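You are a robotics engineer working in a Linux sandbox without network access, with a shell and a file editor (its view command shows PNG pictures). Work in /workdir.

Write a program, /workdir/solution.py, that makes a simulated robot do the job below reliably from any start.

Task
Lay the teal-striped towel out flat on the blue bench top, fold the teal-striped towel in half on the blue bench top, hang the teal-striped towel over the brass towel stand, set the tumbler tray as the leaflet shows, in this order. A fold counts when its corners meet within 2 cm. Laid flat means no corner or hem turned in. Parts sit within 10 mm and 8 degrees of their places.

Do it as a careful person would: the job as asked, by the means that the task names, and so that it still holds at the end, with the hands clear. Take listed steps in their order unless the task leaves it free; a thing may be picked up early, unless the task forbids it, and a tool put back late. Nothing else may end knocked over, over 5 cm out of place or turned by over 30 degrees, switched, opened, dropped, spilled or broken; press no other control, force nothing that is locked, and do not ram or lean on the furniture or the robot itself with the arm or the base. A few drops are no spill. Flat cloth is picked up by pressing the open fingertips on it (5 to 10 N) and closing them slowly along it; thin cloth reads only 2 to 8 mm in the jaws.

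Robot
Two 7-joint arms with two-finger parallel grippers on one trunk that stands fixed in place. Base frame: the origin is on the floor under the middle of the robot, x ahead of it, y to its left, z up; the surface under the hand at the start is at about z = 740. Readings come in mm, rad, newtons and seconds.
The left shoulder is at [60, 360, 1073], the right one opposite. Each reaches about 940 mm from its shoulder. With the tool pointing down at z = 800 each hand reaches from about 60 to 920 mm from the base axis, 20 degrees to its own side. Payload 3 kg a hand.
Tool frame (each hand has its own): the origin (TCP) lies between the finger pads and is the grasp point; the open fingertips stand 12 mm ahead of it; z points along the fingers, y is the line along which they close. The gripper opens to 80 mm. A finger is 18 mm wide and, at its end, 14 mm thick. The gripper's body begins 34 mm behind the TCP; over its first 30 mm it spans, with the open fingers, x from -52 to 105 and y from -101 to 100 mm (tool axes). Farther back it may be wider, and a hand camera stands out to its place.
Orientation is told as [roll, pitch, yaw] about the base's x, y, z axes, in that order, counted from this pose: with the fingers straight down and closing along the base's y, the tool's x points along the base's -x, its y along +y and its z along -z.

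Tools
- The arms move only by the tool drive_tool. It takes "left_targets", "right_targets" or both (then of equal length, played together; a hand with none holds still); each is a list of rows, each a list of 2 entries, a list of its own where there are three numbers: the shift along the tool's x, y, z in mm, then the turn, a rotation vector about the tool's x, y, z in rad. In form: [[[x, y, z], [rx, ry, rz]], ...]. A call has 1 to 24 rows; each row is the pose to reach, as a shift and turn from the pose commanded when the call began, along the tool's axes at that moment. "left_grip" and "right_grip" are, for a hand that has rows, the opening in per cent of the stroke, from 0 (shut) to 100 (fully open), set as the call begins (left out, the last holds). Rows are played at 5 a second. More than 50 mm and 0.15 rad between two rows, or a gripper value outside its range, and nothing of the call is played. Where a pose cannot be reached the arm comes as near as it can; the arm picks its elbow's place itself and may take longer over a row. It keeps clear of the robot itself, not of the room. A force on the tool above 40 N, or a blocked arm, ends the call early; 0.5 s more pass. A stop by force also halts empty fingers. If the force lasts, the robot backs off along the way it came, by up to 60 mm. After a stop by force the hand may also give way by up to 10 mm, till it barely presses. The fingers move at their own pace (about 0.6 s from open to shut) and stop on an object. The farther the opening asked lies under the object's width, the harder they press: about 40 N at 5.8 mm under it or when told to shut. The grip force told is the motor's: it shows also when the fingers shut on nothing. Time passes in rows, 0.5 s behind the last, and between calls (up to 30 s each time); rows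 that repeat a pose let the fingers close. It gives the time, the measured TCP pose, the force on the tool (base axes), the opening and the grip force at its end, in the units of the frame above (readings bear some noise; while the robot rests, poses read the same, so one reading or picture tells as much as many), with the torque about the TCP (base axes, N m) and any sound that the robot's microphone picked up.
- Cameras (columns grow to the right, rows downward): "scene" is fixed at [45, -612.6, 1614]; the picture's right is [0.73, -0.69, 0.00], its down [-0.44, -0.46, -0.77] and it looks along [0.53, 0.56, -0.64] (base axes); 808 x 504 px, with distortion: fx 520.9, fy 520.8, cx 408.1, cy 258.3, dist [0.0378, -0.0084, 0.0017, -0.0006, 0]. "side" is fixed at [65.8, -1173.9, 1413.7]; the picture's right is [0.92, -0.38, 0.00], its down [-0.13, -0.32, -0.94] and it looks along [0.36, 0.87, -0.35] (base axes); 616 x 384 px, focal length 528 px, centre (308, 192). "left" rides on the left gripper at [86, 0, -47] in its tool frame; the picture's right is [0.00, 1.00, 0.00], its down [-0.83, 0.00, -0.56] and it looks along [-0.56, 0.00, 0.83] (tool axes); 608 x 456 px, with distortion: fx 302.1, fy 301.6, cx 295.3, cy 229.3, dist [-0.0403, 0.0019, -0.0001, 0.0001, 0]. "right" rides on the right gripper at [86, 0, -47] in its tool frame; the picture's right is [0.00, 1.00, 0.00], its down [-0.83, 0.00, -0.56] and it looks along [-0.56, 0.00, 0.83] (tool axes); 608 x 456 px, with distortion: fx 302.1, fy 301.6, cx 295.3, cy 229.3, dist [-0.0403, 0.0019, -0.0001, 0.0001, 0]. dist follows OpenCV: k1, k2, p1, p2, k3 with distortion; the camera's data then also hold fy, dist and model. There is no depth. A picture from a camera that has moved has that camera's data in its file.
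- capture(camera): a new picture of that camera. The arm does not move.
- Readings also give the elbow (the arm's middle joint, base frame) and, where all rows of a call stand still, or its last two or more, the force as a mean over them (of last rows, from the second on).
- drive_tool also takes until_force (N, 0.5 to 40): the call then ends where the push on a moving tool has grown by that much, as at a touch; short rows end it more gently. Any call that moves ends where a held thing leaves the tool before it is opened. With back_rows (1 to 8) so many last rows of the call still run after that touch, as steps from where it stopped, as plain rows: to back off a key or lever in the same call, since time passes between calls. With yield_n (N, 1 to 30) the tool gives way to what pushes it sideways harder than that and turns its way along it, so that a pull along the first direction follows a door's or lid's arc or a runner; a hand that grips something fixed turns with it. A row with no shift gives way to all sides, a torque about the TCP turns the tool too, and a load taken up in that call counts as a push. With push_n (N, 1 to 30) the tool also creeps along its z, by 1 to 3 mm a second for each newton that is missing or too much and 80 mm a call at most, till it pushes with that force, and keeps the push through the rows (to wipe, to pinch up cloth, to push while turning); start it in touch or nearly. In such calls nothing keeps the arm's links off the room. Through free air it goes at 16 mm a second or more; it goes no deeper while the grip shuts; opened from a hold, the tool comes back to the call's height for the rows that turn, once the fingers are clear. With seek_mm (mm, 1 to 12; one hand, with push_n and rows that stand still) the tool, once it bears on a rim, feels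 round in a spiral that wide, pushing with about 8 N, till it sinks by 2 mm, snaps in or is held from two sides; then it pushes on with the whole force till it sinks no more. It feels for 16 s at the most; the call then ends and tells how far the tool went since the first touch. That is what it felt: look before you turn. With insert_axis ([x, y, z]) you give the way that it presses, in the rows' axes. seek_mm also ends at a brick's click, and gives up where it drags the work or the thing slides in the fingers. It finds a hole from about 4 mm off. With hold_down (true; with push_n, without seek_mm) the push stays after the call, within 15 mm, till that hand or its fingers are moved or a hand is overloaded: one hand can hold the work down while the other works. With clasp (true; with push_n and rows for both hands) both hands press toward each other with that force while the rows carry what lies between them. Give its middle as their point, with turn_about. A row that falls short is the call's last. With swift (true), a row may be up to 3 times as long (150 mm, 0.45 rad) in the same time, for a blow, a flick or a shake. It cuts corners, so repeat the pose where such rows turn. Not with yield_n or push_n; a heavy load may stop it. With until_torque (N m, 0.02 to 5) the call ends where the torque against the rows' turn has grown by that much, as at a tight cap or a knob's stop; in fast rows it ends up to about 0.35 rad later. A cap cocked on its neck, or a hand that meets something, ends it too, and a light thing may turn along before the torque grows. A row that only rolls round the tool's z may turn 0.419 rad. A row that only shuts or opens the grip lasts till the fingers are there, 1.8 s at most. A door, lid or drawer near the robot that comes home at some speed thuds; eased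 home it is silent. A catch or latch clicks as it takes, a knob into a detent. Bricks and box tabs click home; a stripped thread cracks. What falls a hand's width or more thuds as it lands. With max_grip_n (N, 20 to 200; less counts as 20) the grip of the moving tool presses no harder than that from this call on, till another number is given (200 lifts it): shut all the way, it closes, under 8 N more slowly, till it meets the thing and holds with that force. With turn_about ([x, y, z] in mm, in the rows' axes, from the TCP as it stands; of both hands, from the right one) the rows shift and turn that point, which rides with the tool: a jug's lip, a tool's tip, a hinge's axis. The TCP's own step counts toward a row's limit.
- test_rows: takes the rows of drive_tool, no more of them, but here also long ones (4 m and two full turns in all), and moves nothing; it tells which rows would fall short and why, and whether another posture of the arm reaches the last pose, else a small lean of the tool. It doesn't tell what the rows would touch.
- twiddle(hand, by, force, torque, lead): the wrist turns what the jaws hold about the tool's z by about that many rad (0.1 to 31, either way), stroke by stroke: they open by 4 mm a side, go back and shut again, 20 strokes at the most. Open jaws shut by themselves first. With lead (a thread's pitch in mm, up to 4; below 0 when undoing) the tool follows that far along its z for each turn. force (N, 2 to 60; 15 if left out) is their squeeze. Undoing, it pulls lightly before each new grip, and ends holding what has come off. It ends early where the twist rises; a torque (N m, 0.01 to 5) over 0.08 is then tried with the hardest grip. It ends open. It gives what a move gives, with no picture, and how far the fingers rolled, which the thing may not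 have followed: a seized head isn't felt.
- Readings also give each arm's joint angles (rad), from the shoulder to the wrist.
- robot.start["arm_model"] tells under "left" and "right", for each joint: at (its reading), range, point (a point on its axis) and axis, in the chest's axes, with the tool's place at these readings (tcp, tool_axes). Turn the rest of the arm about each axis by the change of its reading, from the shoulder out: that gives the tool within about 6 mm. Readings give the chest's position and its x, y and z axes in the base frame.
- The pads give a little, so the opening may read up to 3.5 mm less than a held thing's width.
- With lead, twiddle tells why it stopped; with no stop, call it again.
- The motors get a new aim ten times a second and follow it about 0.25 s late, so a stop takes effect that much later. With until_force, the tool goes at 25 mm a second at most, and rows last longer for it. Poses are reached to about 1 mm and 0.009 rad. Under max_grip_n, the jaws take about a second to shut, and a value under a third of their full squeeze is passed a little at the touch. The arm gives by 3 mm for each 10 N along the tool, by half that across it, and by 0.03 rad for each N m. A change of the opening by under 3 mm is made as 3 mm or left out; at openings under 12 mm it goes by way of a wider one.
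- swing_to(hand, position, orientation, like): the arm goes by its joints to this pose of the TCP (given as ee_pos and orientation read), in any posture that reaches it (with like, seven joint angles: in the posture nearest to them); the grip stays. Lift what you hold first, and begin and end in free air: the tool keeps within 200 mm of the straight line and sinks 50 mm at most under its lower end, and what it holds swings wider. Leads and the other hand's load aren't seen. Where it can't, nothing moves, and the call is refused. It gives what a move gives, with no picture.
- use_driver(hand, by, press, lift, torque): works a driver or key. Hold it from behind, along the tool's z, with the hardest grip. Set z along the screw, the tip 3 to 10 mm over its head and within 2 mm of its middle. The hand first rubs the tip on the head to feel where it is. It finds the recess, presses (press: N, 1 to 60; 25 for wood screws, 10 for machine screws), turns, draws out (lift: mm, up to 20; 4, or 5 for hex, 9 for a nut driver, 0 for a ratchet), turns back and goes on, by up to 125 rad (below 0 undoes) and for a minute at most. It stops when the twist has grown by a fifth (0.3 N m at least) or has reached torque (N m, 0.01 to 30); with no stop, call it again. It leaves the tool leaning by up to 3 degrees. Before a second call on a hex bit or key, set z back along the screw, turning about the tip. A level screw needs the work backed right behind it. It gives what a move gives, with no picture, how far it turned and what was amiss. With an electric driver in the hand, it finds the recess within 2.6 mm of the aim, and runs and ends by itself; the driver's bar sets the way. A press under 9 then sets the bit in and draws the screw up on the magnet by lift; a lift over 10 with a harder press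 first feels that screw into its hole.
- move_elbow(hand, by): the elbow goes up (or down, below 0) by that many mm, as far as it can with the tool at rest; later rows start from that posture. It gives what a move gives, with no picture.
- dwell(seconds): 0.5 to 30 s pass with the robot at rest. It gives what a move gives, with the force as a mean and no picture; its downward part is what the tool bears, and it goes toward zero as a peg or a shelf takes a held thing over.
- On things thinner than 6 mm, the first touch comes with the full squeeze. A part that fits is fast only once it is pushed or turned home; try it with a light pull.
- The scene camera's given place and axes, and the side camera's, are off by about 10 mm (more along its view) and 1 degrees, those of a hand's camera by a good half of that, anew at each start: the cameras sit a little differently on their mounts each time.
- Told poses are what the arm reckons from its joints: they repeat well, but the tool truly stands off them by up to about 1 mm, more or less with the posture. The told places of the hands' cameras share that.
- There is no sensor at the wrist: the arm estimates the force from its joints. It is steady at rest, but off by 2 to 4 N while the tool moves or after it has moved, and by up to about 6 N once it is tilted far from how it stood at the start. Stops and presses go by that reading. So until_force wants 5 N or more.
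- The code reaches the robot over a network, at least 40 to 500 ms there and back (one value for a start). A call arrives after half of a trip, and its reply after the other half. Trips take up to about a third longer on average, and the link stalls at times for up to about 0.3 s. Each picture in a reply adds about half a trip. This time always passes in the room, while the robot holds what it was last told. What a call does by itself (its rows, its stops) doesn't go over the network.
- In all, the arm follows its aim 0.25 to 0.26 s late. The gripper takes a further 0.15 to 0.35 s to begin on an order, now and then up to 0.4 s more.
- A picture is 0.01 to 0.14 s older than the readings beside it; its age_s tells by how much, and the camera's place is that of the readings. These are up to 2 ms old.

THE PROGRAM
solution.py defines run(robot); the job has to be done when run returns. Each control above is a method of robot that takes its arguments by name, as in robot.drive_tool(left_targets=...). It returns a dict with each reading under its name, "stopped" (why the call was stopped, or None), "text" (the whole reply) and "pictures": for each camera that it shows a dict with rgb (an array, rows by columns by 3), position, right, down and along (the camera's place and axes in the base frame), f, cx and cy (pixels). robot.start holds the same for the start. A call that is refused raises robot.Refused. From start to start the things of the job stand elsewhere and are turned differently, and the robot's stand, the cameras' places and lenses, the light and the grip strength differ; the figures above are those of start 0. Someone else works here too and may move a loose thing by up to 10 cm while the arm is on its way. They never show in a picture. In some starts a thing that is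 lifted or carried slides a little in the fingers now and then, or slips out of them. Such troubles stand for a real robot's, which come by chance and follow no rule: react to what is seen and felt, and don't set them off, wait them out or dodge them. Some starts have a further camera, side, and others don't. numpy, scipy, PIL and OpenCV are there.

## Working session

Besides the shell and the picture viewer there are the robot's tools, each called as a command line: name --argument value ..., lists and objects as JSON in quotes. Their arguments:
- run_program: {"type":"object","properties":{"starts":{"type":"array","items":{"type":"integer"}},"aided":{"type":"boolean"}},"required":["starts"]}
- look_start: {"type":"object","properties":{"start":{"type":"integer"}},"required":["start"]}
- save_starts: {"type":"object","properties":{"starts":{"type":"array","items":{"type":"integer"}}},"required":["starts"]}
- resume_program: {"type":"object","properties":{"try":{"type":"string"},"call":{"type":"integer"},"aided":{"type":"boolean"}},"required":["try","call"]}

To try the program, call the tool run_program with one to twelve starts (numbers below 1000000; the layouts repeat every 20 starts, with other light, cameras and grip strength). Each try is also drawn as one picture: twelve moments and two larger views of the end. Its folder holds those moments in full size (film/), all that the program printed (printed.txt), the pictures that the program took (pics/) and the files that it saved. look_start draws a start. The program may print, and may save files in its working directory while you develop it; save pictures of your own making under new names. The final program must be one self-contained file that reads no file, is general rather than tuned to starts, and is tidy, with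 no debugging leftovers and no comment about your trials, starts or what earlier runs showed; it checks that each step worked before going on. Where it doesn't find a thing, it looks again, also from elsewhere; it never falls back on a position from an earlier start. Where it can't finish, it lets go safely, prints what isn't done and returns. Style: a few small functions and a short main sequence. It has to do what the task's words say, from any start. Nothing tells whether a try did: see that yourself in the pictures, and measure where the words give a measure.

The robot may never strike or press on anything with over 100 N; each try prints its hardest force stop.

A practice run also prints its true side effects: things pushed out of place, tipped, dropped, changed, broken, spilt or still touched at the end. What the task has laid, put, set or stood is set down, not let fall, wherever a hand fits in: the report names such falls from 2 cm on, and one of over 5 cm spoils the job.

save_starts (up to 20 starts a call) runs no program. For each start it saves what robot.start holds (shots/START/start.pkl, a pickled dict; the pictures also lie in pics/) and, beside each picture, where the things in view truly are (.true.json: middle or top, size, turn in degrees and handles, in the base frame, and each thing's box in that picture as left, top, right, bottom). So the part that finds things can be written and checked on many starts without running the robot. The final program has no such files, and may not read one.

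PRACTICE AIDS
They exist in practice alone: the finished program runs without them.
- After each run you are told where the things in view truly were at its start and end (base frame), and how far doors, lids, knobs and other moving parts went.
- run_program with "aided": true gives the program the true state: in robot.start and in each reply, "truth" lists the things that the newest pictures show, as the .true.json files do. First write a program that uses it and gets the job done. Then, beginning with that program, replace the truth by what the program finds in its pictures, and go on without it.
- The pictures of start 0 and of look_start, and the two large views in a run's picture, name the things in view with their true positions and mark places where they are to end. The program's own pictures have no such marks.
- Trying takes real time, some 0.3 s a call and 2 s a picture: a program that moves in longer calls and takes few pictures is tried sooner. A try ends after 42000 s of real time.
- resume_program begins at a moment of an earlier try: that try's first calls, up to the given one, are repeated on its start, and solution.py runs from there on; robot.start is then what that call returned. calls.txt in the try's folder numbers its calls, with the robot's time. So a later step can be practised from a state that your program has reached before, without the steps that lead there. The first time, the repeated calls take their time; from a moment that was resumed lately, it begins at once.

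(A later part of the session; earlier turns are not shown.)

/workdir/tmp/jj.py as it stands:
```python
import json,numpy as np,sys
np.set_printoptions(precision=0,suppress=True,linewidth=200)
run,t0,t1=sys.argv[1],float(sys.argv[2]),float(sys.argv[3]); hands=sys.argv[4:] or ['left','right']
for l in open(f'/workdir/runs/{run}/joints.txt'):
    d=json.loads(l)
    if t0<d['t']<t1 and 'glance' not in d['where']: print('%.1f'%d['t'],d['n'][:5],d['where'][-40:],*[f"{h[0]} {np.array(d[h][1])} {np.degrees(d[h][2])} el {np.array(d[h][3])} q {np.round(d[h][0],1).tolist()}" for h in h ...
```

run_program --starts '[1550,1551,1552,1553,1555,1556,1557,1558,1560,1561,1564,1565]'

```text
start 1550: the program ran to its end; ended at 265 s after 205 calls; force stops 1, the hardest at 47 N; side effects: none; picture: runs/146_start1550/film.png
truly, at the start (base frame, mm): 
truly, at the end (base frame, mm): teal-striped towel middle [418.0, -53.0, 761.0], its own corners [[328.0, -169.0, 743.0], [419.0, -86.0, 742.0], [516.0, -14.0, 764.0], [281.0, 56.0, 743.0]], 32% lying open; blue bench top top [565.0, -130.0, 740.0], turned -90.0 degrees; tumbler tray middle [309.0, -570.0, 744.0], turned 106.0 degrees; round mat middle [320.0, -613.0, 749.0], turned -89.0 degrees; tooth glass middle [298.0, -523.0, 795.0], turned -98.0 degrees; round mat middle [295.0, -527.0, 749.0], turned 116.0 degrees; tooth glass middle [321.0, -611.0, 795.0], turned -48.0 degrees; coaster rack middle [533.0, -372.0, 757.0], turned -83.0 degrees
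[ 45.5] SETBACK test drop at [ 384. -543.  925.   30.    0.   23.] mat_step>lay_mat>set_down
[ 73.5] SETBACK stopped in row 3 (right hand): the held thing left the tool; the commanded pose is now the measured one mat_step>move_fallen_mat>pick_up>move
[171.6] SETBACK test drop at [ 496. -471.  870.    0.   45.   41.] glass_step>set_down
[264.9] DONE

start 1551: the program ran to its end; ended at 380 s after 269 calls; force stops 8, the hardest at 53 N; side effects: none; picture: runs/146_start1551/film.png
truly, at the start (base frame, mm): 
truly, at the end (base frame, mm): 
[ 41.9] SETBACK test drop at [ 325. -269.  925.   38.    0.   29.] mat_step>lay_mat>set_down
[185.6] SETBACK stopped in row 1 (right hand): the force on the tool passed its limit at 40 N (the readings are from after the stop); th mat_step>move_fallen_mat>draw_mat_clear>slide>touch_down>press>move
[379.7] SETBACK stopped in row 1 (right hand): the force on the tool passed its limit at 40 N (the readings are from after the stop); th set_tray>persist
[379.7] FAILED

start 1552: the program ran to its end; ended at 320 s after 261 calls; force stops 0; side effects: none; picture: runs/146_start1552/film.png
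truly, at the start (base frame, mm): 
truly, at the end (base frame, mm): teal-striped towel middle [567.0, 94.0, 761.0], its own corners [[500.0, -25.0, 760.0], [570.0, 67.0, 743.0], [662.0, 140.0, 752.0], [427.0, 207.0, 744.0]], 31% lying open; blue bench top top [665.0, 70.0, 740.0], turned -90.0 degrees; tumbler tray middle [406.0, -257.0, 744.0], turned -95.0 degrees; round mat middle [399.0, -306.0, 749.0], turned -3.0 degrees; tooth glass middle [410.0, -210.0, 795.0], turned -111.0 degrees; round mat middle [409.0, -212.0, 749.0], turned 117.0 degrees; tooth glass middle [402.0, -303.0, 795.0], turned -124.0 degrees
[ 40.5] SETBACK test drop at [ 429. -288.  925.   36.   -0.   22.] mat_step>lay_mat>set_down
[141.4] SETBACK test drop at [ 555. -255.  870.   20.  -20.   30.] glass_step>set_down
[164.5] SETBACK there is no room to take the green glass_step>stand_up>hover_over>go>choose
[184.5] SETBACK the fingers missed the green glass_step>pick_up
[320.4] DONE

start 1553: the program ran to its end; ended at 279 s after 270 calls; force stops 0; side effects: none; picture: runs/146_start1553/film.png
truly, at the start (base frame, mm): 
truly, at the end (base frame, mm): 
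[ 38.7] SETBACK test drop at [ 565. -233.  925.   14.   -0.   10.] mat_step>lay_mat>set_down
[ 62.6] SETBACK the mat was not found mat_step>move_fallen_mat>find
[120.3] SETBACK the rack shows no mat mat_step>take_racked_mat
[140.9] SETBACK the mat was not found mat_step>move_fallen_mat>find
[167.8] SETBACK the rack shows no mat mat_step>take_racked_mat
[191.8] SETBACK the mat was not found mat_step>move_fallen_mat>find
[224.8] SETBACK the rack shows no mat mat_step>take_racked_mat
[246.4] SETBACK the mat was not found mat_step>move_fallen_mat>find
[274.9] SETBACK the rack shows no mat mat_step>take_racked_mat
[278.5] SETBACK the rack shows no mat set_tray>persist
[278.5] FAILED

start 1555: the program ran to its end; ended at 234 s after 215 calls; force stops 1, the hardest at 40 N; side effects: none; picture: runs/146_start1555/film.png
truly, at the start (base frame, mm): 
truly, at the end (base frame, mm): teal-striped towel middle [513.0, -23.0, 759.0], its own corners [[390.0, -80.0, 751.0], [499.0, -48.0, 742.0], [616.0, -53.0, 766.0], [476.0, 148.0, 743.0]], 33% lying open; blue bench top top [665.0, -30.0, 740.0], turned -90.0 degrees; tumbler tray middle [424.0, -278.0, 744.0], turned -78.0 degrees; round mat middle [435.0, -325.0, 749.0], turned 138.0 degrees; tooth glass middle [415.0, -231.0, 795.0], turned -116.0 degrees; round mat middle [416.0, -234.0, 749.0], turned 115.0 degrees; tooth glass middle [697.0, -391.0, 766.0], turned -20.0 degrees; coaster rack middle [626.0, -312.0, 757.0], turned -96.0 degrees
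[ 37.2] SETBACK test drop at [ 503. -319.  925.   28.   -0.   17.] mat_step>lay_mat>set_down
[170.0] SETBACK test drop at [ 631. -400.  870.  -20.   45.   30.] glass_step>set_down
[192.3] SETBACK there is no room to take the brown glass_step>stand_up>hover_over>go>choose
[205.4] SETBACK there is no room to take the brown glass_step>stand_up>hover_over>go>choose
[218.1] SETBACK there is no room to take the brown glass_step>stand_up>hover_over>go>choose
[231.0] SETBACK there is no room to take the brown glass_step>stand_up>hover_over>go>choose
[234.1] SETBACK there is no room to take the brown set_tray>persist
[234.1] FAILED

start 1556: the program ran to its end; ended at 612 s after 451 calls; force stops 0; side effects: none; picture: runs/146_start1556/film.png
truly, at the start (base frame, mm): 
truly, at the end (base frame, mm): teal-striped towel middle [462.0, -21.0, 757.0], its own corners [[327.0, -16.0, 743.0], [431.0, -36.0, 743.0], [608.0, -34.0, 752.0], [434.0, 172.0, 744.0]], 38% lying open; blue bench top top [615.0, 20.0, 740.0], turned -90.0 degrees; tumbler tray middle [382.0, -366.0, 744.0], turned -107.0 degrees; round mat middle [367.0, -411.0, 749.0], turned -16.0 degrees; tooth glass middle [530.0, -165.0, 766.0], turned -28.0 degrees; round mat middle [395.0, -323.0, 749.0], turned 114.0 degrees; tooth glass middle [368.0, -410.0, 795.0], turned -97.0 degrees
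[ 49.4] SETBACK test drop at [ 407. -385.  925.   37.    0.   23.] mat_step>lay_mat>set_down
[ 78.8] SETBACK the fingers missed the mat mat_step>move_fallen_mat>pick_up
[108.7] SETBACK the fingers missed the mat mat_step>move_fallen_mat>pick_up
[216.4] SETBACK test drop at [ 595. -309.  870.   20.  -20.   30.] glass_step>set_down
[292.8] SETBACK the fingers missed the green glass_step>pick_up
[320.0] SETBACK the fingers missed the green glass_step>pick_up
[388.9] SETBACK there is no room to take the green glass_step>stand_up>hover_over>go>choose
[409.5] SETBACK there is no room to take the green glass_step>stand_up>hover_over>go>choose
[431.5] SETBACK the fingers missed the brown glass_step>pick_up
[514.1] SETBACK there is no room to take the green glass_step>stand_up>hover_over>go>choose
[535.9] SETBACK there is no room to take the green glass_step>stand_up>hover_over>go>choose
[553.6] SETBACK there is no room to take the green glass_step>stand_up>hover_over>go>choose
[580.3] SETBACK there is no room to take the green glass_step>stand_up>hover_over>go>choose
[606.1] SETBACK there is no room to take the green glass_step>stand_up>hover_over>go>choose
[610.6] SETBACK there is no room to take the green set_tray>persist
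[610.6] FAILED

start 1557: the program ran to its end; ended at 476 s after 358 calls; force stops 0; side effects: none; picture: runs/146_start1557/film.png
truly, at the start (base frame, mm): 
truly, at the end (base frame, mm): teal-striped towel middle [531.0, 97.0, 761.0], its own corners [[457.0, -17.0, 760.0], [533.0, 69.0, 743.0], [623.0, 134.0, 755.0], [396.0, 215.0, 744.0]], 32% lying open; blue bench top top [665.0, 70.0, 740.0], turned -90.0 degrees; tumbler tray middle [428.0, -151.0, 744.0], turned -110.0 degrees; round mat middle [448.0, -110.0, 751.0], turned -177.0 degrees; tooth glass middle [445.0, -105.0, 796.0], turned -65.0 degrees; round mat middle [413.0, -194.0, 749.0], turned -58.0 degrees; tooth glass middle [665.0, -322.0, 766.0], turned -91.0 degrees; coaster rack middle [578.0, -203.0, 757.0], turned -99.0 degrees; tray leaflet middle [815.0, 29.0, 873.0], turned -102.0 degrees
[ 40.8] SETBACK test drop at [ 538. -183.  925.    9.    0.    5.] mat_step>lay_mat>set_down
[ 66.8] SETBACK the mat was not found mat_step>move_fallen_mat>find
[240.2] SETBACK test drop at [ 632. -318.  870.   20.   45.   30.] glass_step>set_down
[290.1] SETBACK there is no room to set the brown down glass_step>stand_up>set_down>set_down>go>choose
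[346.9] SETBACK there is no room to set the brown down glass_step>stand_up>set_down>set_down>go>choose
[400.1] SETBACK there is no room to set the brown down glass_step>stand_up>set_down>set_down>go>choose
[458.7] SETBACK there is no room to set the brown down glass_step>stand_up>set_down>set_down>go>choose
[475.5] SETBACK there is no room to set the brown down set_tray>persist
[475.5] FAILED

start 1558: the program ran to its end; ended at 689 s after 471 calls; force stops 5, the hardest at 40 N; side effects: none; picture: runs/146_start1558/film.png
truly, at the start (base frame, mm): 
truly, at the end (base frame, mm): teal-striped towel middle [474.0, 19.0, 758.0], its own corners [[349.0, -69.0, 743.0], [464.0, -11.0, 743.0], [567.0, 45.0, 745.0], [352.0, 142.0, 744.0]], 32% lying open; blue bench top top [615.0, 20.0, 740.0], turned -90.0 degrees; tumbler tray middle [379.0, -278.0, 744.0], turned -98.0 degrees; round mat middle [374.0, -325.0, 749.0], turned 30.0 degrees; tooth glass middle [390.0, -226.0, 795.0], turned -121.0 degrees; round mat middle [384.0, -231.0, 749.0], turned -54.0 degrees; tooth glass middle [374.0, -323.0, 795.0], turned -79.0 degrees
[ 43.3] SETBACK test drop at [ 508. -234.  925.   12.    0.   -0.] mat_step>lay_mat>set_down
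[497.4] SETBACK test drop at [ 487. -325.  870.   20.   45.   24.] glass_step>set_down
[689.0] DONE

start 1560: the program ran to its end; ended at 474 s after 455 calls; force stops 0; side effects: set coaster0 on the floor; picture: runs/146_start1560/film.png
truly, at the start (base frame, mm): 
truly, at the end (base frame, mm): 
[ 38.3] SETBACK test drop at [ 488. -223.  925.   20.    0.   11.] mat_step>lay_mat>set_down
[ 62.0] SETBACK the mat was not found mat_step>move_fallen_mat>find
[162.2] SETBACK the rack shows no mat mat_step>take_racked_mat
[183.4] SETBACK the mat was not found mat_step>move_fallen_mat>find
[212.2] SETBACK the rack shows no mat mat_step>take_racked_mat
[236.2] SETBACK the mat was not found mat_step>move_fallen_mat>find
[340.2] SETBACK the rack shows no mat mat_step>take_racked_mat
[362.0] SETBACK the mat was not found mat_step>move_fallen_mat>find
[473.0] SETBACK the mat was not found set_tray>persist
[473.0] FAILED

start 1561: the program ran to its end; ended at 481 s after 315 calls; force stops 0; side effects: none; picture: runs/146_start1561/film.png
truly, at the start (base frame, mm): 
truly, at the end (base frame, mm): 
[ 38.6] SETBACK test drop at [ 666. -187.  925.    9.    0.   21.] mat_step>lay_mat>set_down
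[476.6] SETBACK there is no room to slide it mat_step>move_fallen_mat>draw_mat_clear>slide>go>choose
[480.4] SETBACK there is no room to slide it set_tray>persist
[480.4] FAILED

start 1564: the program ran to its end; ended at 312 s after 281 calls; force stops 1, the hardest at 45 N; side effects: none; picture: runs/146_start1564/film.png
truly, at the start (base frame, mm): 
truly, at the end (base frame, mm): teal-striped towel middle [561.0, 114.0, 761.0], its own corners [[481.0, -17.0, 743.0], [588.0, 71.0, 743.0], [648.0, 170.0, 777.0], [406.0, 214.0, 746.0]], 33% lying open; blue bench top top [665.0, 70.0, 740.0], turned -90.0 degrees; tumbler tray middle [430.0, -277.0, 744.0], turned 83.0 degrees; round mat middle [424.0, -321.0, 749.0], turned -19.0 degrees; tooth glass middle [436.0, -226.0, 795.0], turned 150.0 degrees; round mat middle [437.0, -231.0, 749.0], turned 117.0 degrees; tooth glass middle [425.0, -320.0, 795.0], turned -118.0 degrees
[ 39.1] SETBACK test drop at [ 476. -298.  925.   31.   -0.   27.] mat_step>lay_mat>set_down
[ 62.7] SETBACK the fingers missed the mat mat_step>move_fallen_mat>pick_up
[ 83.0] SETBACK the fingers missed the mat mat_step>move_fallen_mat>pick_up
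[159.1] SETBACK the fingers missed the green glass_step>pick_up
[189.9] SETBACK test drop at [ 484. -385.  870.    0.  -20.   30.] glass_step>set_down
[312.1] DONE

start 1565: the program ran to its end; ended at 339 s after 235 calls; force stops 0; side effects: none; picture: runs/146_start1565/film.png
truly, at the start (base frame, mm): 
truly, at the end (base frame, mm): 
[ 42.5] SETBACK test drop at [ 402. -364.  925.   13.    0.   30.] mat_step>lay_mat>set_down
[115.0] SETBACK there is no room to set the mat down mat_step>move_fallen_mat>set_down>set_down>go>choose
[160.6] SETBACK there is no room to set the mat down mat_step>move_fallen_mat>set_down>set_down>go>choose
[200.8] SETBACK there is no room to set the mat down mat_step>move_fallen_mat>set_down>set_down>go>choose
[243.6] SETBACK there is no room to set the mat down mat_step>move_fallen_mat>set_down>set_down>go>choose
[285.4] SETBACK there is no room to set the mat down mat_step>move_fallen_mat>set_down>set_down>go>choose
[322.8] SETBACK there is no room to set the mat down mat_step>move_fallen_mat>set_down>set_down>go>choose
[337.5] SETBACK there is no room to set the mat down set_tray>persist
[337.5] FAILED
```

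```bash
cd /workdir; ls runs/*/log.txt | wc -l; echo tray-stage runs: $(grep -l "towel done" runs/*/log.txt | wc -l); grep -H "SETBACK.*held thing left" runs/*/log.txt | grep "mat_step\|glass_step" | sed 's/stopped in row.*measured one//; s/log.txt//' | cut -c1-130
```

```text
407
tray-stage runs: 149
runs/049_start203/:[270.4] SETBACK  glass_step>pick_up>move
runs/054_start308/:[332.8] SETBACK  glass_step>set_down>go>move
runs/060_start405/:[712.7] SETBACK  glass_step>set_down>go>move
runs/061_start504/:[330.3] SETBACK  glass_step>pick_up>move
runs/061_start508/:[434.1] SETBACK  glass_step>pick_up>move
runs/068_start606/:[260.8] SETBACK  mat_step>lay_mat>set_down>go>move
runs/068_start618/:[295.5] SETBACK  glass_step>pick_up>move
runs/068_start619/:[323.9] SETBACK  glass_step>pick_up>move
runs/072_start606/:[ 33.6] SETBACK  mat_step>lay_mat>set_down>go>move
runs/096_start1001/:[885.9] SETBACK  glass_step>pick_up>move
runs/105_start1103/:[889.7] SETBACK  glass_step>pick_up>move
runs/105_start1117/:[326.3] SETBACK  glass_step>set_down>go>move
runs/105_start1119/:[884.5] SETBACK  glass_step>pick_up>move
runs/113_start1302/:[362.8] SETBACK  glass_step>set_down>go>move
runs/124_start1419/:[396.1] SETBACK  glass_step>set_down>go>move
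runs/129_start1454/:[291.5] SETBACK  glass_step>pick_up>move
runs/142_start1512/:[375.3] SETBACK  glass_step>pick_up>move
runs/142_start1524/:[371.5] SETBACK  glass_step>set_down>go>move
runs/142_start1524/:[676.0] SETBACK  glass_step>pick_up>move
runs/146_start1550/:[ 73.5] SETBACK  mat_step>move_fallen_mat>pick_up>move
```

```bash
cd /workdir && cat tmp/pt.py; python3 tmp/pt.py 0.62 4 146_start1551:55,370 146_start1553:55,135 146_start1560:55,400 146_start1561:55,470 146_start1565:60,300 146_start1558:60,300 146_start1557:58,285 146_start1555:190 146_start1556:385
```

```text
# pt.py scale cols run:t,t,t  -> pictures nearest these times (t+ = next one)
exec(open('/workdir/tmp/rv.py').read())
sc,cols=float(sys.argv[1]),int(sys.argv[2]); ims=[]
for a in sys.argv[3:]:
    r,ts=a.split(':')
    for t in ts.split(','):
        fs=sorted((f for f in glob.glob(f'/workdir/runs/{r}/pics/*.png')),key=lambda f:int(os.path.basename(f).split('_')[0]))
        n=at(r,float(t.rstrip('+-'))); i=[int(os.path.basename(f).split('_')[0]) for f in fs].index(n)+t.count('+')-t.count('-')
        im=cv2.resize(cv2.imread(fs[i]),(608,456)); cv2.putText(im,r[-4:]+':'+t+' '+os.path.basename(fs[i])[:-4],(5,22),0,.7,(0,0,255),2); ims.append(cv2.resize(im,None,fx=sc,fy=sc,interpolation=cv2.INTER_AREA))
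tile(ims,cols)
```

View /workdir/tmp/s.png

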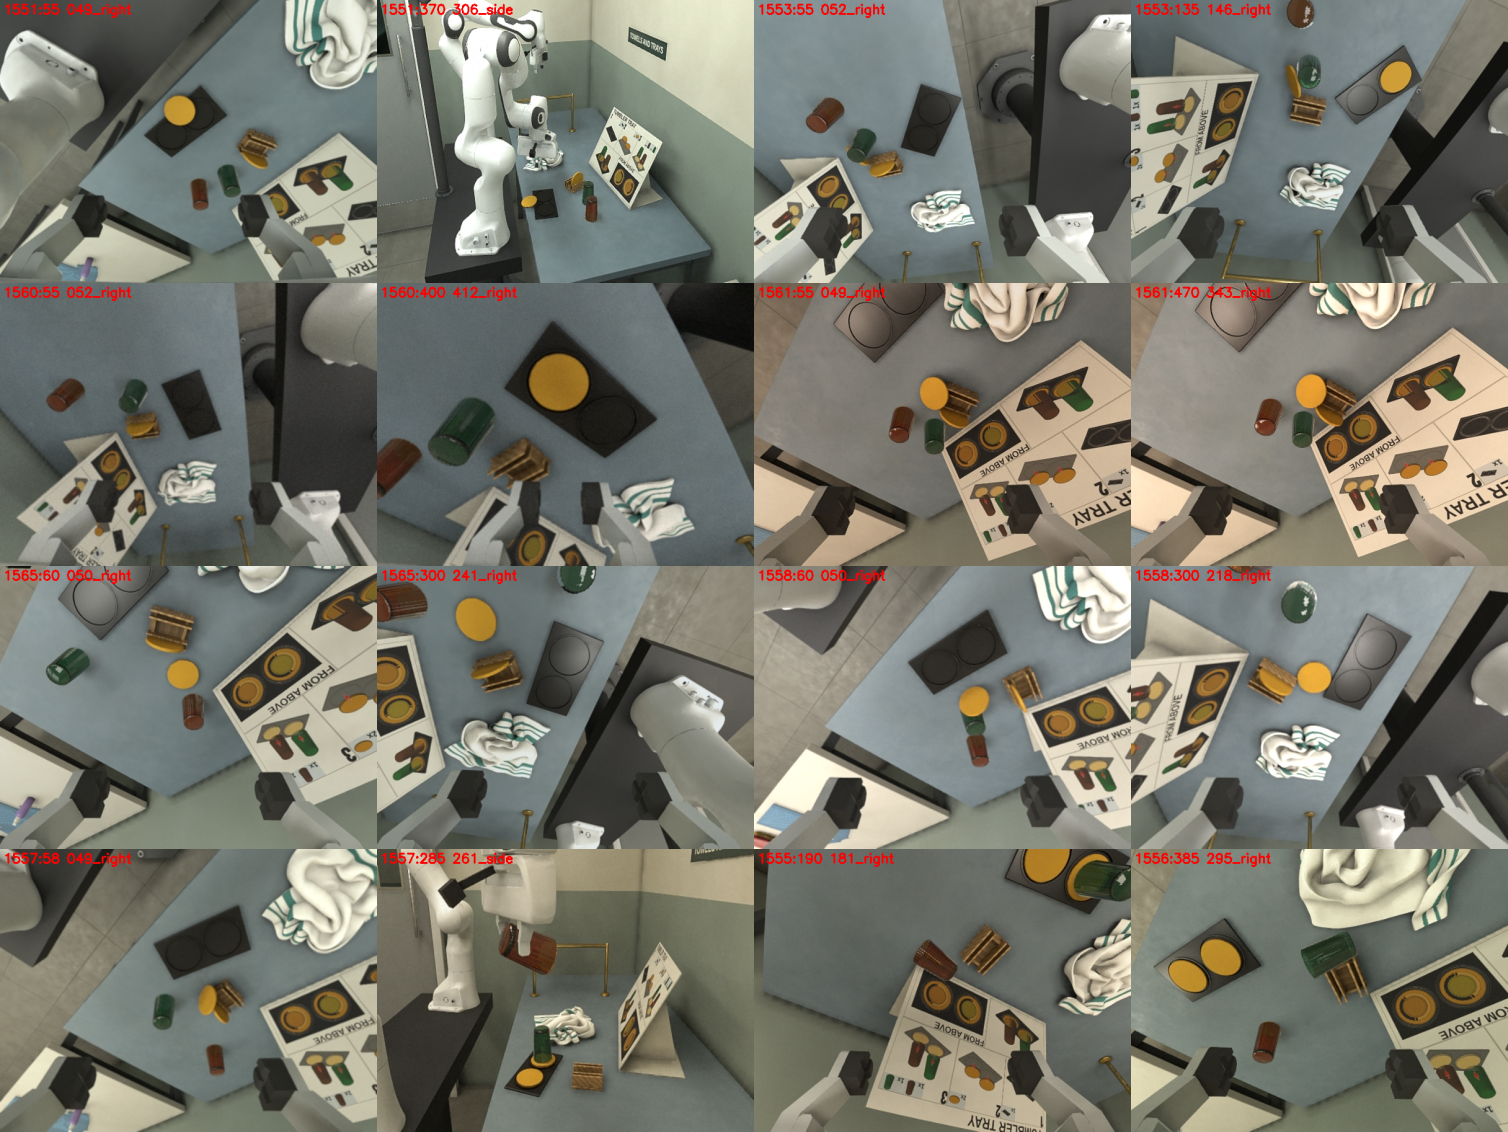

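```bash
cd /workdir && for r in 054_start308 060_start405 061_start504 105_start1119 124_start1419 113_start1302 105_start1117 142_start1512 129_start1454 105_start1103 096_start1001; do echo == $r; awk '/locate (green|brown)/{last=$0} /SETBACK.*held thing.*glass_step/{print last; f=1} f&&/search (green|brown)/{n++; if(n<=9 && $NF>0.6)print} f&&/SETBACK|stand_up |tray done/{print substr($0,1,90)}' runs/$r/log.txt | head -12; done; python3 tmp/jj.py 146_start1556 216 390 right | cut -c1-130; cat tmp/rv.py | head -40
```

```text
== 054_start308
    locate green [ 463. -463.   30.] 15 -> [ 463.5 -459.7   15.8] 0.83
[332.8] SETBACK stopped in row 4 (right hand): the held thing left the tool; the commanded
    search green -> [ 425.5 -452.6  220.6] 0.67
    search green -> [ 424.8 -454.9  224.7] 0.69
    search green -> [ 451.2 -433.1  174.2] 0.91
    search green -> [ 409.1 -451.5  203.9] 0.62
    search green -> [ 405.9 -455.5  209.3] 0.62
    search green -> [ 454.8 -433.   174.5] 0.79
[356.5] SETBACK there is no room to take the green glass_step>stand_up>hover_over>go>choos
    search green -> [ 452.2 -418.4   33.3] 0.63
    search green -> [ 416.  -411.6  145.7] 0.61
    search green -> [ 451.8 -435.   174.6] 0.79
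== 060_start405
    locate brown [ 627. -450.   75.] 15 -> [ 626.7 -449.2   98. ] 0.86
[712.7] SETBACK stopped in row 5 (right hand): the held thing left the tool; the commanded
    search brown -> [ 669.9 -439.7  204.5] 0.67
    search brown -> [ 641.9 -457.6  349.7] 0.69
    search brown -> [ 632.6 -464.   348.3] 0.67
    search brown -> [ 643.1 -447.6  204.2] 0.67
    search brown -> [ 631.6 -449.5   53.9] 0.71
    search brown -> [ 618.9 -453.6   56.6] 0.69
    search brown -> [ 641.2 -450.5  204.4] 0.63
[745.9] SETBACK there is no room to take the brown glass_step>stand_up>hover_over>go>choos
[762.4] SETBACK there is no room to take the brown glass_step>stand_up>hover_over>go>choos
[773.2] SETBACK there is no room to take the brown glass_step>stand_up>hover_over>go>choos
== 061_start504
    locate brown [ 699. -381.   30.] 15 -> [ 698.8 -379.9    5.6] 0.85
[330.3] SETBACK stopped in row 3 (right hand): the held thing left the tool; the commanded
    search brown -> [ 717.8 -478.3  309.1] 0.83
    search brown -> [ 719.  -479.9  311.4] 0.81
    search brown -> [ 712.6 -450.7   95.1] 0.86
    search brown -> [ 712.9 -443.    94.8] 0.69
[382.4] stand_up brown  L [ 420.  450. 1119.    0.    0.  -33.] 79.9 R [513. -30. 862.  -0
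    search brown -> [544.1 -15.6 128.1] 0.93
    search brown -> [544.6 -24.9  69.7] 0.87
    search brown -> [539.    2.2 102.2] 0.74
[441.9] tray done 1
== 105_start1119
    locate brown [ 587. -488.   15.] 15 -> [ 585.7 -484.5   33.2] 0.81
[884.5] SETBACK stopped in row 3 (right hand): the held thing left the tool; the commanded
    search brown -> [ 551.6 -431.7  122.1] 0.71
    search brown -> [ 531.  -410.8  158. ] 0.82
    search brown -> [ 528.9 -410.8  162.7] 0.78
    search brown -> [ 544.6 -423.   307.8] 0.81
[928.0] stand_up brown  L [ 420.  450. 1120.   -1.    0.  -33.] 79.7 R [ 436. -182.  848. 
    search brown -> [ 431.2 -188.8  210.8] 0.89
    search brown -> [ 397.7 -172.   148.3] 0.64
    search brown -> [ 394.9 -166.1  149.4] 0.65
[964.3] stand_up brown  L [ 421.  450. 1120.   -1.    0.  -33.] 79.7 R [ 412. -196.  876. 
[1023.2] tray done 6
== 124_start1419
    locate green [ 453. -448.   30.] 15 -> [ 450.4 -447.7   58. ] 0.85
[396.1] SETBACK stopped in row 1 (right hand): the held thing left the tool; the commanded
    search green -> [ 515.3 -440.3  185.6] 0.73
    search green -> [ 526.8 -435.2  185.4] 0.81
    search green -> [ 485.3 -466.7  220.9] 0.61
    search green -> [ 482.8 -471.8  213.1] 0.62
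[439.6] stand_up green  L [ 420.  450. 1120.   -0.    0.  -32.] 79.6 R [ 426. -186.  847. 
    search green -> [ 450.5 -170.6  207.8] 0.88
    search green -> [ 413.9 -160.3  159.3] 0.64
    search green -> [ 411.6 -157.2  160.4] 0.65
[475.8] stand_up green  L [ 420.  450. 1120.   -0.    0.  -32.] 79.6 R [ 413. -195.  878. 
[576.3] tray done 2
== 113_start1302
    locate green [ 564. -384.    0.] 15 -> [ 566.4 -384.5   16. ] 0.83
[362.8] SETBACK stopped in row 4 (right hand): the held thing left the tool; the commanded
    search green -> [ 423.8 -259.5  106.1] 0.75
    search green -> [ 426.9 -273.8   84.4] 0.92
    search green -> [ 429.5 -283.3   78.1] 0.92
    search green -> [ 428.6 -267.2  103.5] 0.76
    search green -> [ 432.9 -281.9  123.1] 0.90
    search green -> [ 433.6 -291.6   76.4] 0.92
    search brown -> [ 660.3 -424.2  106. ] 0.67
    search brown -> [ 665.2 -441.5  133.8] 0.89
    search brown -> [ 665.  -450.8   69.5] 0.84
[479.6] tray done 1
== 105_start1117
    locate green [ 475. -336.   30.] 15 -> [ 476.7 -336.    40.7] 0.85
[326.3] SETBACK stopped in row 1 (right hand): the held thing left the tool; the commanded
    search green -> [ 476.  -321.2  100.2] 0.76
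    search green -> [ 480.7 -337.5  127.3] 0.92
    search green -> [ 480.3 -345.9   69.3] 0.89
    search green -> [442.8 -87.9 102.5] 0.71
    search green -> [ 446.5 -101.6  120.9] 0.91
    search green -> [ 448.9 -110.7  129.2] 0.92
    search brown -> [ 733.1 -356.1  102.4] 0.73
    search brown -> [ 736.4 -374.6   79.4] 0.90
    search brown -> [ 739.7 -382.7  133.4] 0.91
[430.8] tray done 1
== 142_start1512
    locate brown [ 682. -385.   75.] 15 -> [ 686.9 -386.2   92.5] 0.91
[375.3] SETBACK stopped in row 3 (right hand): the held thing left the tool; the commanded
    search brown -> [ 684.8 -366.9  106. ] 0.69
    search brown -> [ 687.6 -385.9   74.5] 0.91
    search brown -> [ 692.  -393.8  137.4] 0.89
    search brown -> [ 398.7 -288.1  105. ] 0.67
    search brown -> [ 400.4 -296.3  109.3] 0.87
    search brown -> [ 403.3 -305.8  127.9] 0.88
    search green -> [ 406.3 -188.9  103.1] 0.67
    search green -> [ 410.1 -201.8  123.8] 0.85
    search green -> [ 412.8 -211.3  130.9] 0.88
[448.1] tray done 1
== 129_start1454
    locate brown [ 725. -404.   30.] 15 -> [ 725.9 -403.9   13.9] 0.85
[291.5] SETBACK stopped in row 3 (right hand): the held thing left the tool; the commanded
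    search brown -> [ 727.7 -390.5  102.5] 0.77
    search brown -> [ 731.2 -406.    80.2] 0.94
    search brown -> [ 734.8 -414.   134.3] 0.92
    search brown -> [ 461.1 -346.5  106.5] 0.73
    search brown -> [ 465.2 -358.9  121.5] 0.90
    search brown -> [ 466.7 -368.4   80.7] 0.90
    search green -> [ 438.8 -251.3  103.8] 0.76
    search green -> [ 442.  -264.5   89.6] 0.91
    search green -> [ 445.5 -273.2  130.6] 0.93
[348.7] tray done 1
== 105_start1103
    locate green [ 679. -292.   45.] 15 -> [ 675.9 -288.6   31.9] 0.84
[889.7] SETBACK stopped in row 3 (right hand): the held thing left the tool; the commanded
    search green -> [ 689.  -293.1  133.1] 0.64
    search green -> [ 674.  -280.5  291.3] 0.87
    search green -> [ 665.6 -277.6   -1.7] 0.81
    search green -> [ 569.9 -280.2  318.8] 0.71
    search green -> [ 560.  -269.7  297.5] 0.86
    search green -> [ 551.7 -264.5  349.1] 0.88
    search brown -> [ 731.1 -396.9  320.4] 0.68
    search brown -> [ 718.  -382.8  292.8] 0.90
    search brown -> [ 711.8 -376.6  286.5] 0.88
[1003.9] tray done 6
== 096_start1001
    locate green [ 738. -303.   15.] 15 -> [ 738.9 -302.3   -5. ] 0.82
[885.9] SETBACK stopped in row 3 (right hand): the held thing left the tool; the commanded
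    search green -> [ 736.8 -284.8  104.1] 0.73
    search green -> [ 740.7 -304.7   74.3] 0.90
    search green -> [ 743.  -313.6   69.8] 0.88
    search green -> [477.6 -90.5 107.2] 0.72
    search green -> [ 481.3 -104.9   88.5] 0.92
    search green -> [ 483.3 -114.2   79.1] 0.92
    search brown -> [ 652.  -319.7  105.5] 0.72
    search brown -> [ 655.7 -336.4   76.9] 0.90
    search brown -> [ 660.6 -344.5  139.1] 0.90
[1044.1] tray done 5
216.4 drive glass_step>set_down>grip r [ 396. -321.  930.] [-0. 15. 30.] el [  30.  -52. 1178.] q [-1.2, -1.3, 1.4, 2.6, 1.0, 1.5,
220.8 dwell let_go r [ 396. -321.  930.] [-0. 15. 30.] el [  30.  -52. 1178.] q [-1.2, -1.3, 1.4, 2.6, 1.0, 1.5, -1.2] 
242.1 drive glass_step>stand_up>unwind r [ 526. -204. 1083.] [  0.  -1. -45.] el [  82.  -53. 1182.] q [-1.4, -1.3, 1.2, 2.1, 1.1,
246.1 swing glass_step>stand_up>unwind>swing r [ 420. -450. 1119.] [ 0.  0. 32.] el [ -58. -444. 1366.] q [0.3, -0.7, -0.5, 2.5, -
249.8 drive glass_step>stand_up>hover_over>go r [ 608. -288.  921.] [ -0.  -0. 119.] el [ 203. -295. 1359.] q [0.7, 0.3, -0.6, 2.2
252.0 drive glass_step>stand_up>pick_up r [ 609. -288.  809.] [ -0.   0. 118.] el [ 262. -260. 1309.] q [0.6, 0.5, -0.5, 2.2, 0.5,
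255.6 drive glass_step>stand_up>pick_up r [ 608. -289.  767.] [  0.  -0. 118.] el [ 284. -252. 1285.] q [0.6, 0.6, -0.4, 2.1, 0.5,
257.9 drive glass_step>stand_up>pick_up>grip r [ 608. -289.  768.] [  1.  -0. 118.] el [ 284. -251. 1285.] q [0.6, 0.6, -0.4, 2.1,
259.5 drive glass_step>stand_up>pick_up r [ 608. -288.  828.] [  0.   0. 118.] el [ 250. -264. 1320.] q [0.7, 0.5, -0.5, 2.2, 0.4,
264.3 drive glass_step>stand_up>set_down>set_down>go r [ 488. -105.  812.] [ 0. -0. 30.] el [ 180. -203. 1333.] q [1.1, 0.4, -0.5,
265.9 drive glass_step>stand_up>set_down>set_down r [ 488. -106.  790.] [ 0. -0. 30.] el [ 191. -192. 1321.] q [1.1, 0.5, -0.5, 2.
268.6 drive glass_step>stand_up>set_down>set_down r [ 489. -106.  769.] [ 0.  0. 30.] el [ 203. -184. 1308.] q [1.0, 0.5, -0.4, 2.
270.5 drive glass_step>stand_up>open_and_rise>grip r [ 489. -106.  768.] [-0.  0. 30.] el [ 203. -182. 1307.] q [1.0, 0.5, -0.4, 2
272.3 drive glass_step>stand_up>open_and_rise r [ 488. -106.  848.] [-0.  0. 30.] el [ 165. -227. 1352.] q [1.2, 0.3, -0.6, 2.4, 0
285.0 drive glass_step>hover_over>go r [516. -97. 920.] [ 0. 15. 29.] el [ 185. -248. 1353.] q [0.9, 0.3, -0.4, 2.1, 0.1, 1.1, -0.
287.0 drive glass_step>pick_up r [515. -95. 843.] [ 0. 15. 30.] el [ 212. -217. 1324.] q [0.9, 0.4, -0.4, 2.1, 0.2, 0.9, -0.1] 
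290.6 drive glass_step>pick_up r [515. -94. 803.] [ 0. 15. 30.] el [ 225. -200. 1305.] q [0.9, 0.5, -0.4, 2.1, 0.3, 0.8, -0.2] 
292.8 drive glass_step>pick_up>grip r [517. -93. 809.] [ 0. 14. 30.] el [ 223. -201. 1307.] q [0.9, 0.5, -0.4, 2.1, 0.3, 0.8, -0.2
297.1 dwell let_go r [517. -93. 809.] [ 0. 14. 30.] el [ 223. -201. 1307.] q [0.9, 0.5, -0.4, 2.1, 0.3, 0.8, -0.2] 
299.5 drive let_go>open_and_rise>grip r [517. -93. 809.] [ 0. 14. 30.] el [ 223. -201. 1307.] q [0.9, 0.5, -0.4, 2.1, 0.3, 0.8, -0
301.4 drive let_go>open_and_rise r [524. -89. 882.] [-0. 15. 30.] el [ 202. -227. 1335.] q [0.9, 0.4, -0.4, 2.1, 0.2, 1.0, -0.1] 
311.6 drive glass_step>hover_over>go r [ 512. -103.  919.] [-0. 15. 30.] el [ 186. -256. 1356.] q [0.9, 0.3, -0.4, 2.1, 0.1, 1.0, 
313.6 drive glass_step>pick_up r [ 516. -101.  843.] [ 0. 15. 30.] el [ 217. -226. 1327.] q [0.8, 0.4, -0.3, 2.1, 0.2, 0.9, -0.1] 
318.0 drive glass_step>pick_up r [ 516. -101.  803.] [ 0. 15. 30.] el [ 233. -213. 1308.] q [0.8, 0.5, -0.3, 2.1, 0.2, 0.8, -0.1] 
320.0 drive glass_step>pick_up>grip r [517. -99. 808.] [ 0. 14. 30.] el [ 231. -214. 1310.] q [0.8, 0.5, -0.3, 2.1, 0.2, 0.8, -0.1
324.2 dwell let_go r [517. -99. 808.] [ 0. 14. 30.] el [ 231. -214. 1310.] q [0.8, 0.5, -0.3, 2.1, 0.2, 0.8, -0.1] 
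327.0 drive let_go>open_and_rise>grip r [517. -99. 809.] [ 0. 15. 30.] el [ 230. -215. 1311.] q [0.8, 0.5, -0.3, 2.1, 0.2, 0.8, -0
328.8 drive let_go>open_and_rise r [524. -96. 882.] [ 0. 15. 30.] el [ 208. -239. 1338.] q [0.8, 0.4, -0.3, 2.1, 0.1, 1.0, -0.1] 
340.8 drive glass_step>stand_up>unwind r [ 527. -158. 1080.] [  0.  -1. 105.] el [ 109. -362. 1396.] q [0.9, -0.1, -0.5, 2.2, -0.1
342.9 swing glass_step>stand_up>unwind>swing r [ 420. -450. 1120.] [ 0.  0. 32.] el [ -59. -444. 1365.] q [0.3, -0.7, -0.5, 2.5, -
346.4 drive glass_step>stand_up>hover_over>go r [548. -73. 919.] [-0. 15. 37.] el [ 216. -244. 1336.] q [0.7, 0.4, -0.2, 1.9, 0.0,
348.7 drive glass_step>stand_up>pick_up r [549. -75. 806.] [ 0. 15. 38.] el [ 257. -217. 1291.] q [0.7, 0.6, -0.2, 1.9, 0.1, 0.9, 
352.4 drive glass_step>stand_up>pick_up r [548. -75. 764.] [-0. 15. 37.] el [ 271. -206. 1268.] q [0.7, 0.7, -0.1, 1.9, 0.1, 0.8, 
354.7 drive glass_step>stand_up>pick_up>grip r [548. -74. 764.] [ 0. 15. 37.] el [ 272. -206. 1268.] q [0.7, 0.7, -0.1, 1.9, 0.1, 
356.3 drive glass_step>stand_up>pick_up r [549. -76. 824.] [ 0. 15. 37.] el [ 250. -222. 1300.] q [0.7, 0.6, -0.2, 1.9, 0.1, 0.9, 
358.3 drive glass_step>stand_up>set_down>set_down>go r [ 488. -106.  809.] [-0. 15. 60.] el [ 223. -237. 1328.] q [0.7, 0.4, -0.1,
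360.6 drive glass_step>stand_up>set_down>set_down r [ 488. -107.  785.] [-0. 15. 60.] el [ 233. -226. 1315.] q [0.7, 0.5, -0.1, 2.
363.1 drive glass_step>stand_up>set_down>set_down r [ 488. -107.  769.] [ 0. 15. 60.] el [ 241. -221. 1306.] q [0.7, 0.5, -0.1, 2.
365.1 drive glass_step>stand_up>open_and_rise>grip r [ 488. -107.  769.] [ 0. 15. 60.] el [ 241. -221. 1306.] q [0.7, 0.5, -0.1, 2
366.7 drive glass_step>stand_up>open_and_rise r [493. -98. 846.] [ 0. 15. 60.] el [ 209. -247. 1341.] q [0.7, 0.4, -0.1, 2.2, -0.1
383.0 drive glass_step>stand_up>unwind r [ 472. -146. 1081.] [  0.  -1. -45.] el [  62. -367. 1400.] q [0.6, -0.3, -0.1, 2.3, -0.0
386.4 swing glass_step>stand_up>unwind>swing r [ 420. -450. 1120.] [-0.  0. 32.] el [ -59. -445. 1365.] q [0.3, -0.7, -0.5, 2.5, -
387.9 drive glass_step>stand_up>hover_over>go>unwind r [ 420. -450. 1120.] [-0.  0. 32.] el [ -59. -445. 1365.] q [0.3, -0.7, -0.5
388.9 swing step>stand_up>hover_over>go>unwind>swing r [ 420. -450. 1120.] [-0.  0. 32.] el [ -59. -445. 1365.] q [0.3, -0.7, -0.5
# offline views of run pictures
import pickle,time,glob,json,sys
exec(''.join(open(f).read() for f in sorted(glob.glob('/workdir/src/p[1-9].py'))))
np.set_printoptions(precision=1,suppress=True,linewidth=200)
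sys.path.insert(0,'/workdir'); from lib0 import pic
NOM=np.array([[0,1,0],[-0.829,0,-0.559],[-0.559,0,0.829]]).T
def pose_of(p):
    R=np.column_stack([p[k] for k in('right','down','along')])@NOM.T
    return np.r_[p['position']-R@CAMERA,Rotation.from_matrix(R@np.diag([-1,1,-1])).as_euler('xyz',degrees=True)]
def st(run): return pickle.load(open(f'/workdir/runs/{run}/survey.pkl','rb'))
def view(run,n,opening=80,base=None):
    f=glob.glob(f'/workdir/runs/{run}/pics/{n:03d}_*t.png')[0]; h=f[:-4].split('_')[-1]; d=st(base or run); p=pic(f)
    return View(p,d['mounts'][h]).classify(d['tints'][h],pose_of(p),opening)
def ortho(v,c,hx=200,hy=300,res=1.0,z=CLOTH,name=None):
    xs=c[0]+np.arange(hx,-hx,-res); ys=c[1]+np.arange(hy,-hy,-res)
    P=lattice(xs,ys,[z]).reshape(len(xs),len(ys),3)
    im=np.nan_to_num(v.read(v.rgb.astype('f4') if name is None else v.maps[name]*255,P)).astype('u1')
    im=np.ascontiguousarray(im[...,::-1]) if name is None else cv2.cvtColor(im,cv2.COLOR_GRAY2BGR)
    def to(xy): return (int(round((ys[0]-xy[1])/res)),int(round((xs[0]-xy[0])/res)))
    return im,to
def tile(ims,cols,out='/workdir/tmp/s.png'):
    ims=list(ims)
    while len(ims)%cols: ims.append(ims[0]*0)
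    cv2.imwrite(out,np.vstack([np.hstack(ims[i:i+cols]) for i in range(0,len(ims),cols)]))
import re,os
def at(run,t):
    "picture number of the last capture at or before time t"
    ts=[float(l.split()[1]) for l in open(f'/workdir/runs/{run}/calls.txt') if 'capture' in l]
    ns=sorted(int(os.path.basename(f).split('_')[0]) for f in glob.glob(f'/workdir/runs/{run}/pics/*.png') if not os.path.basename(f).startswith('000'))
    assert len(ts)==len(ns),(run,len(ts),len(ns))
    return ns[int(np.argmin(abs(np.array(ts)-t)))]
def flats(pattern):
    for f in sorted(glob.glob(f'/workdir/runs/{pattern}/log.txt')):
        run=f.split('/')[-2]
        for l in open(f):
            m=re.match(r'\[ *([\d.]+)\] flat \[(.*?)\] \[(.*?)\] \[(.*?)\]',l)
            if m: yield run,float(m[1]),np.array(eval(m[2])),np.array(m[3].split(),float),np.array(m[4].split(),float).reshape(4,2)
```

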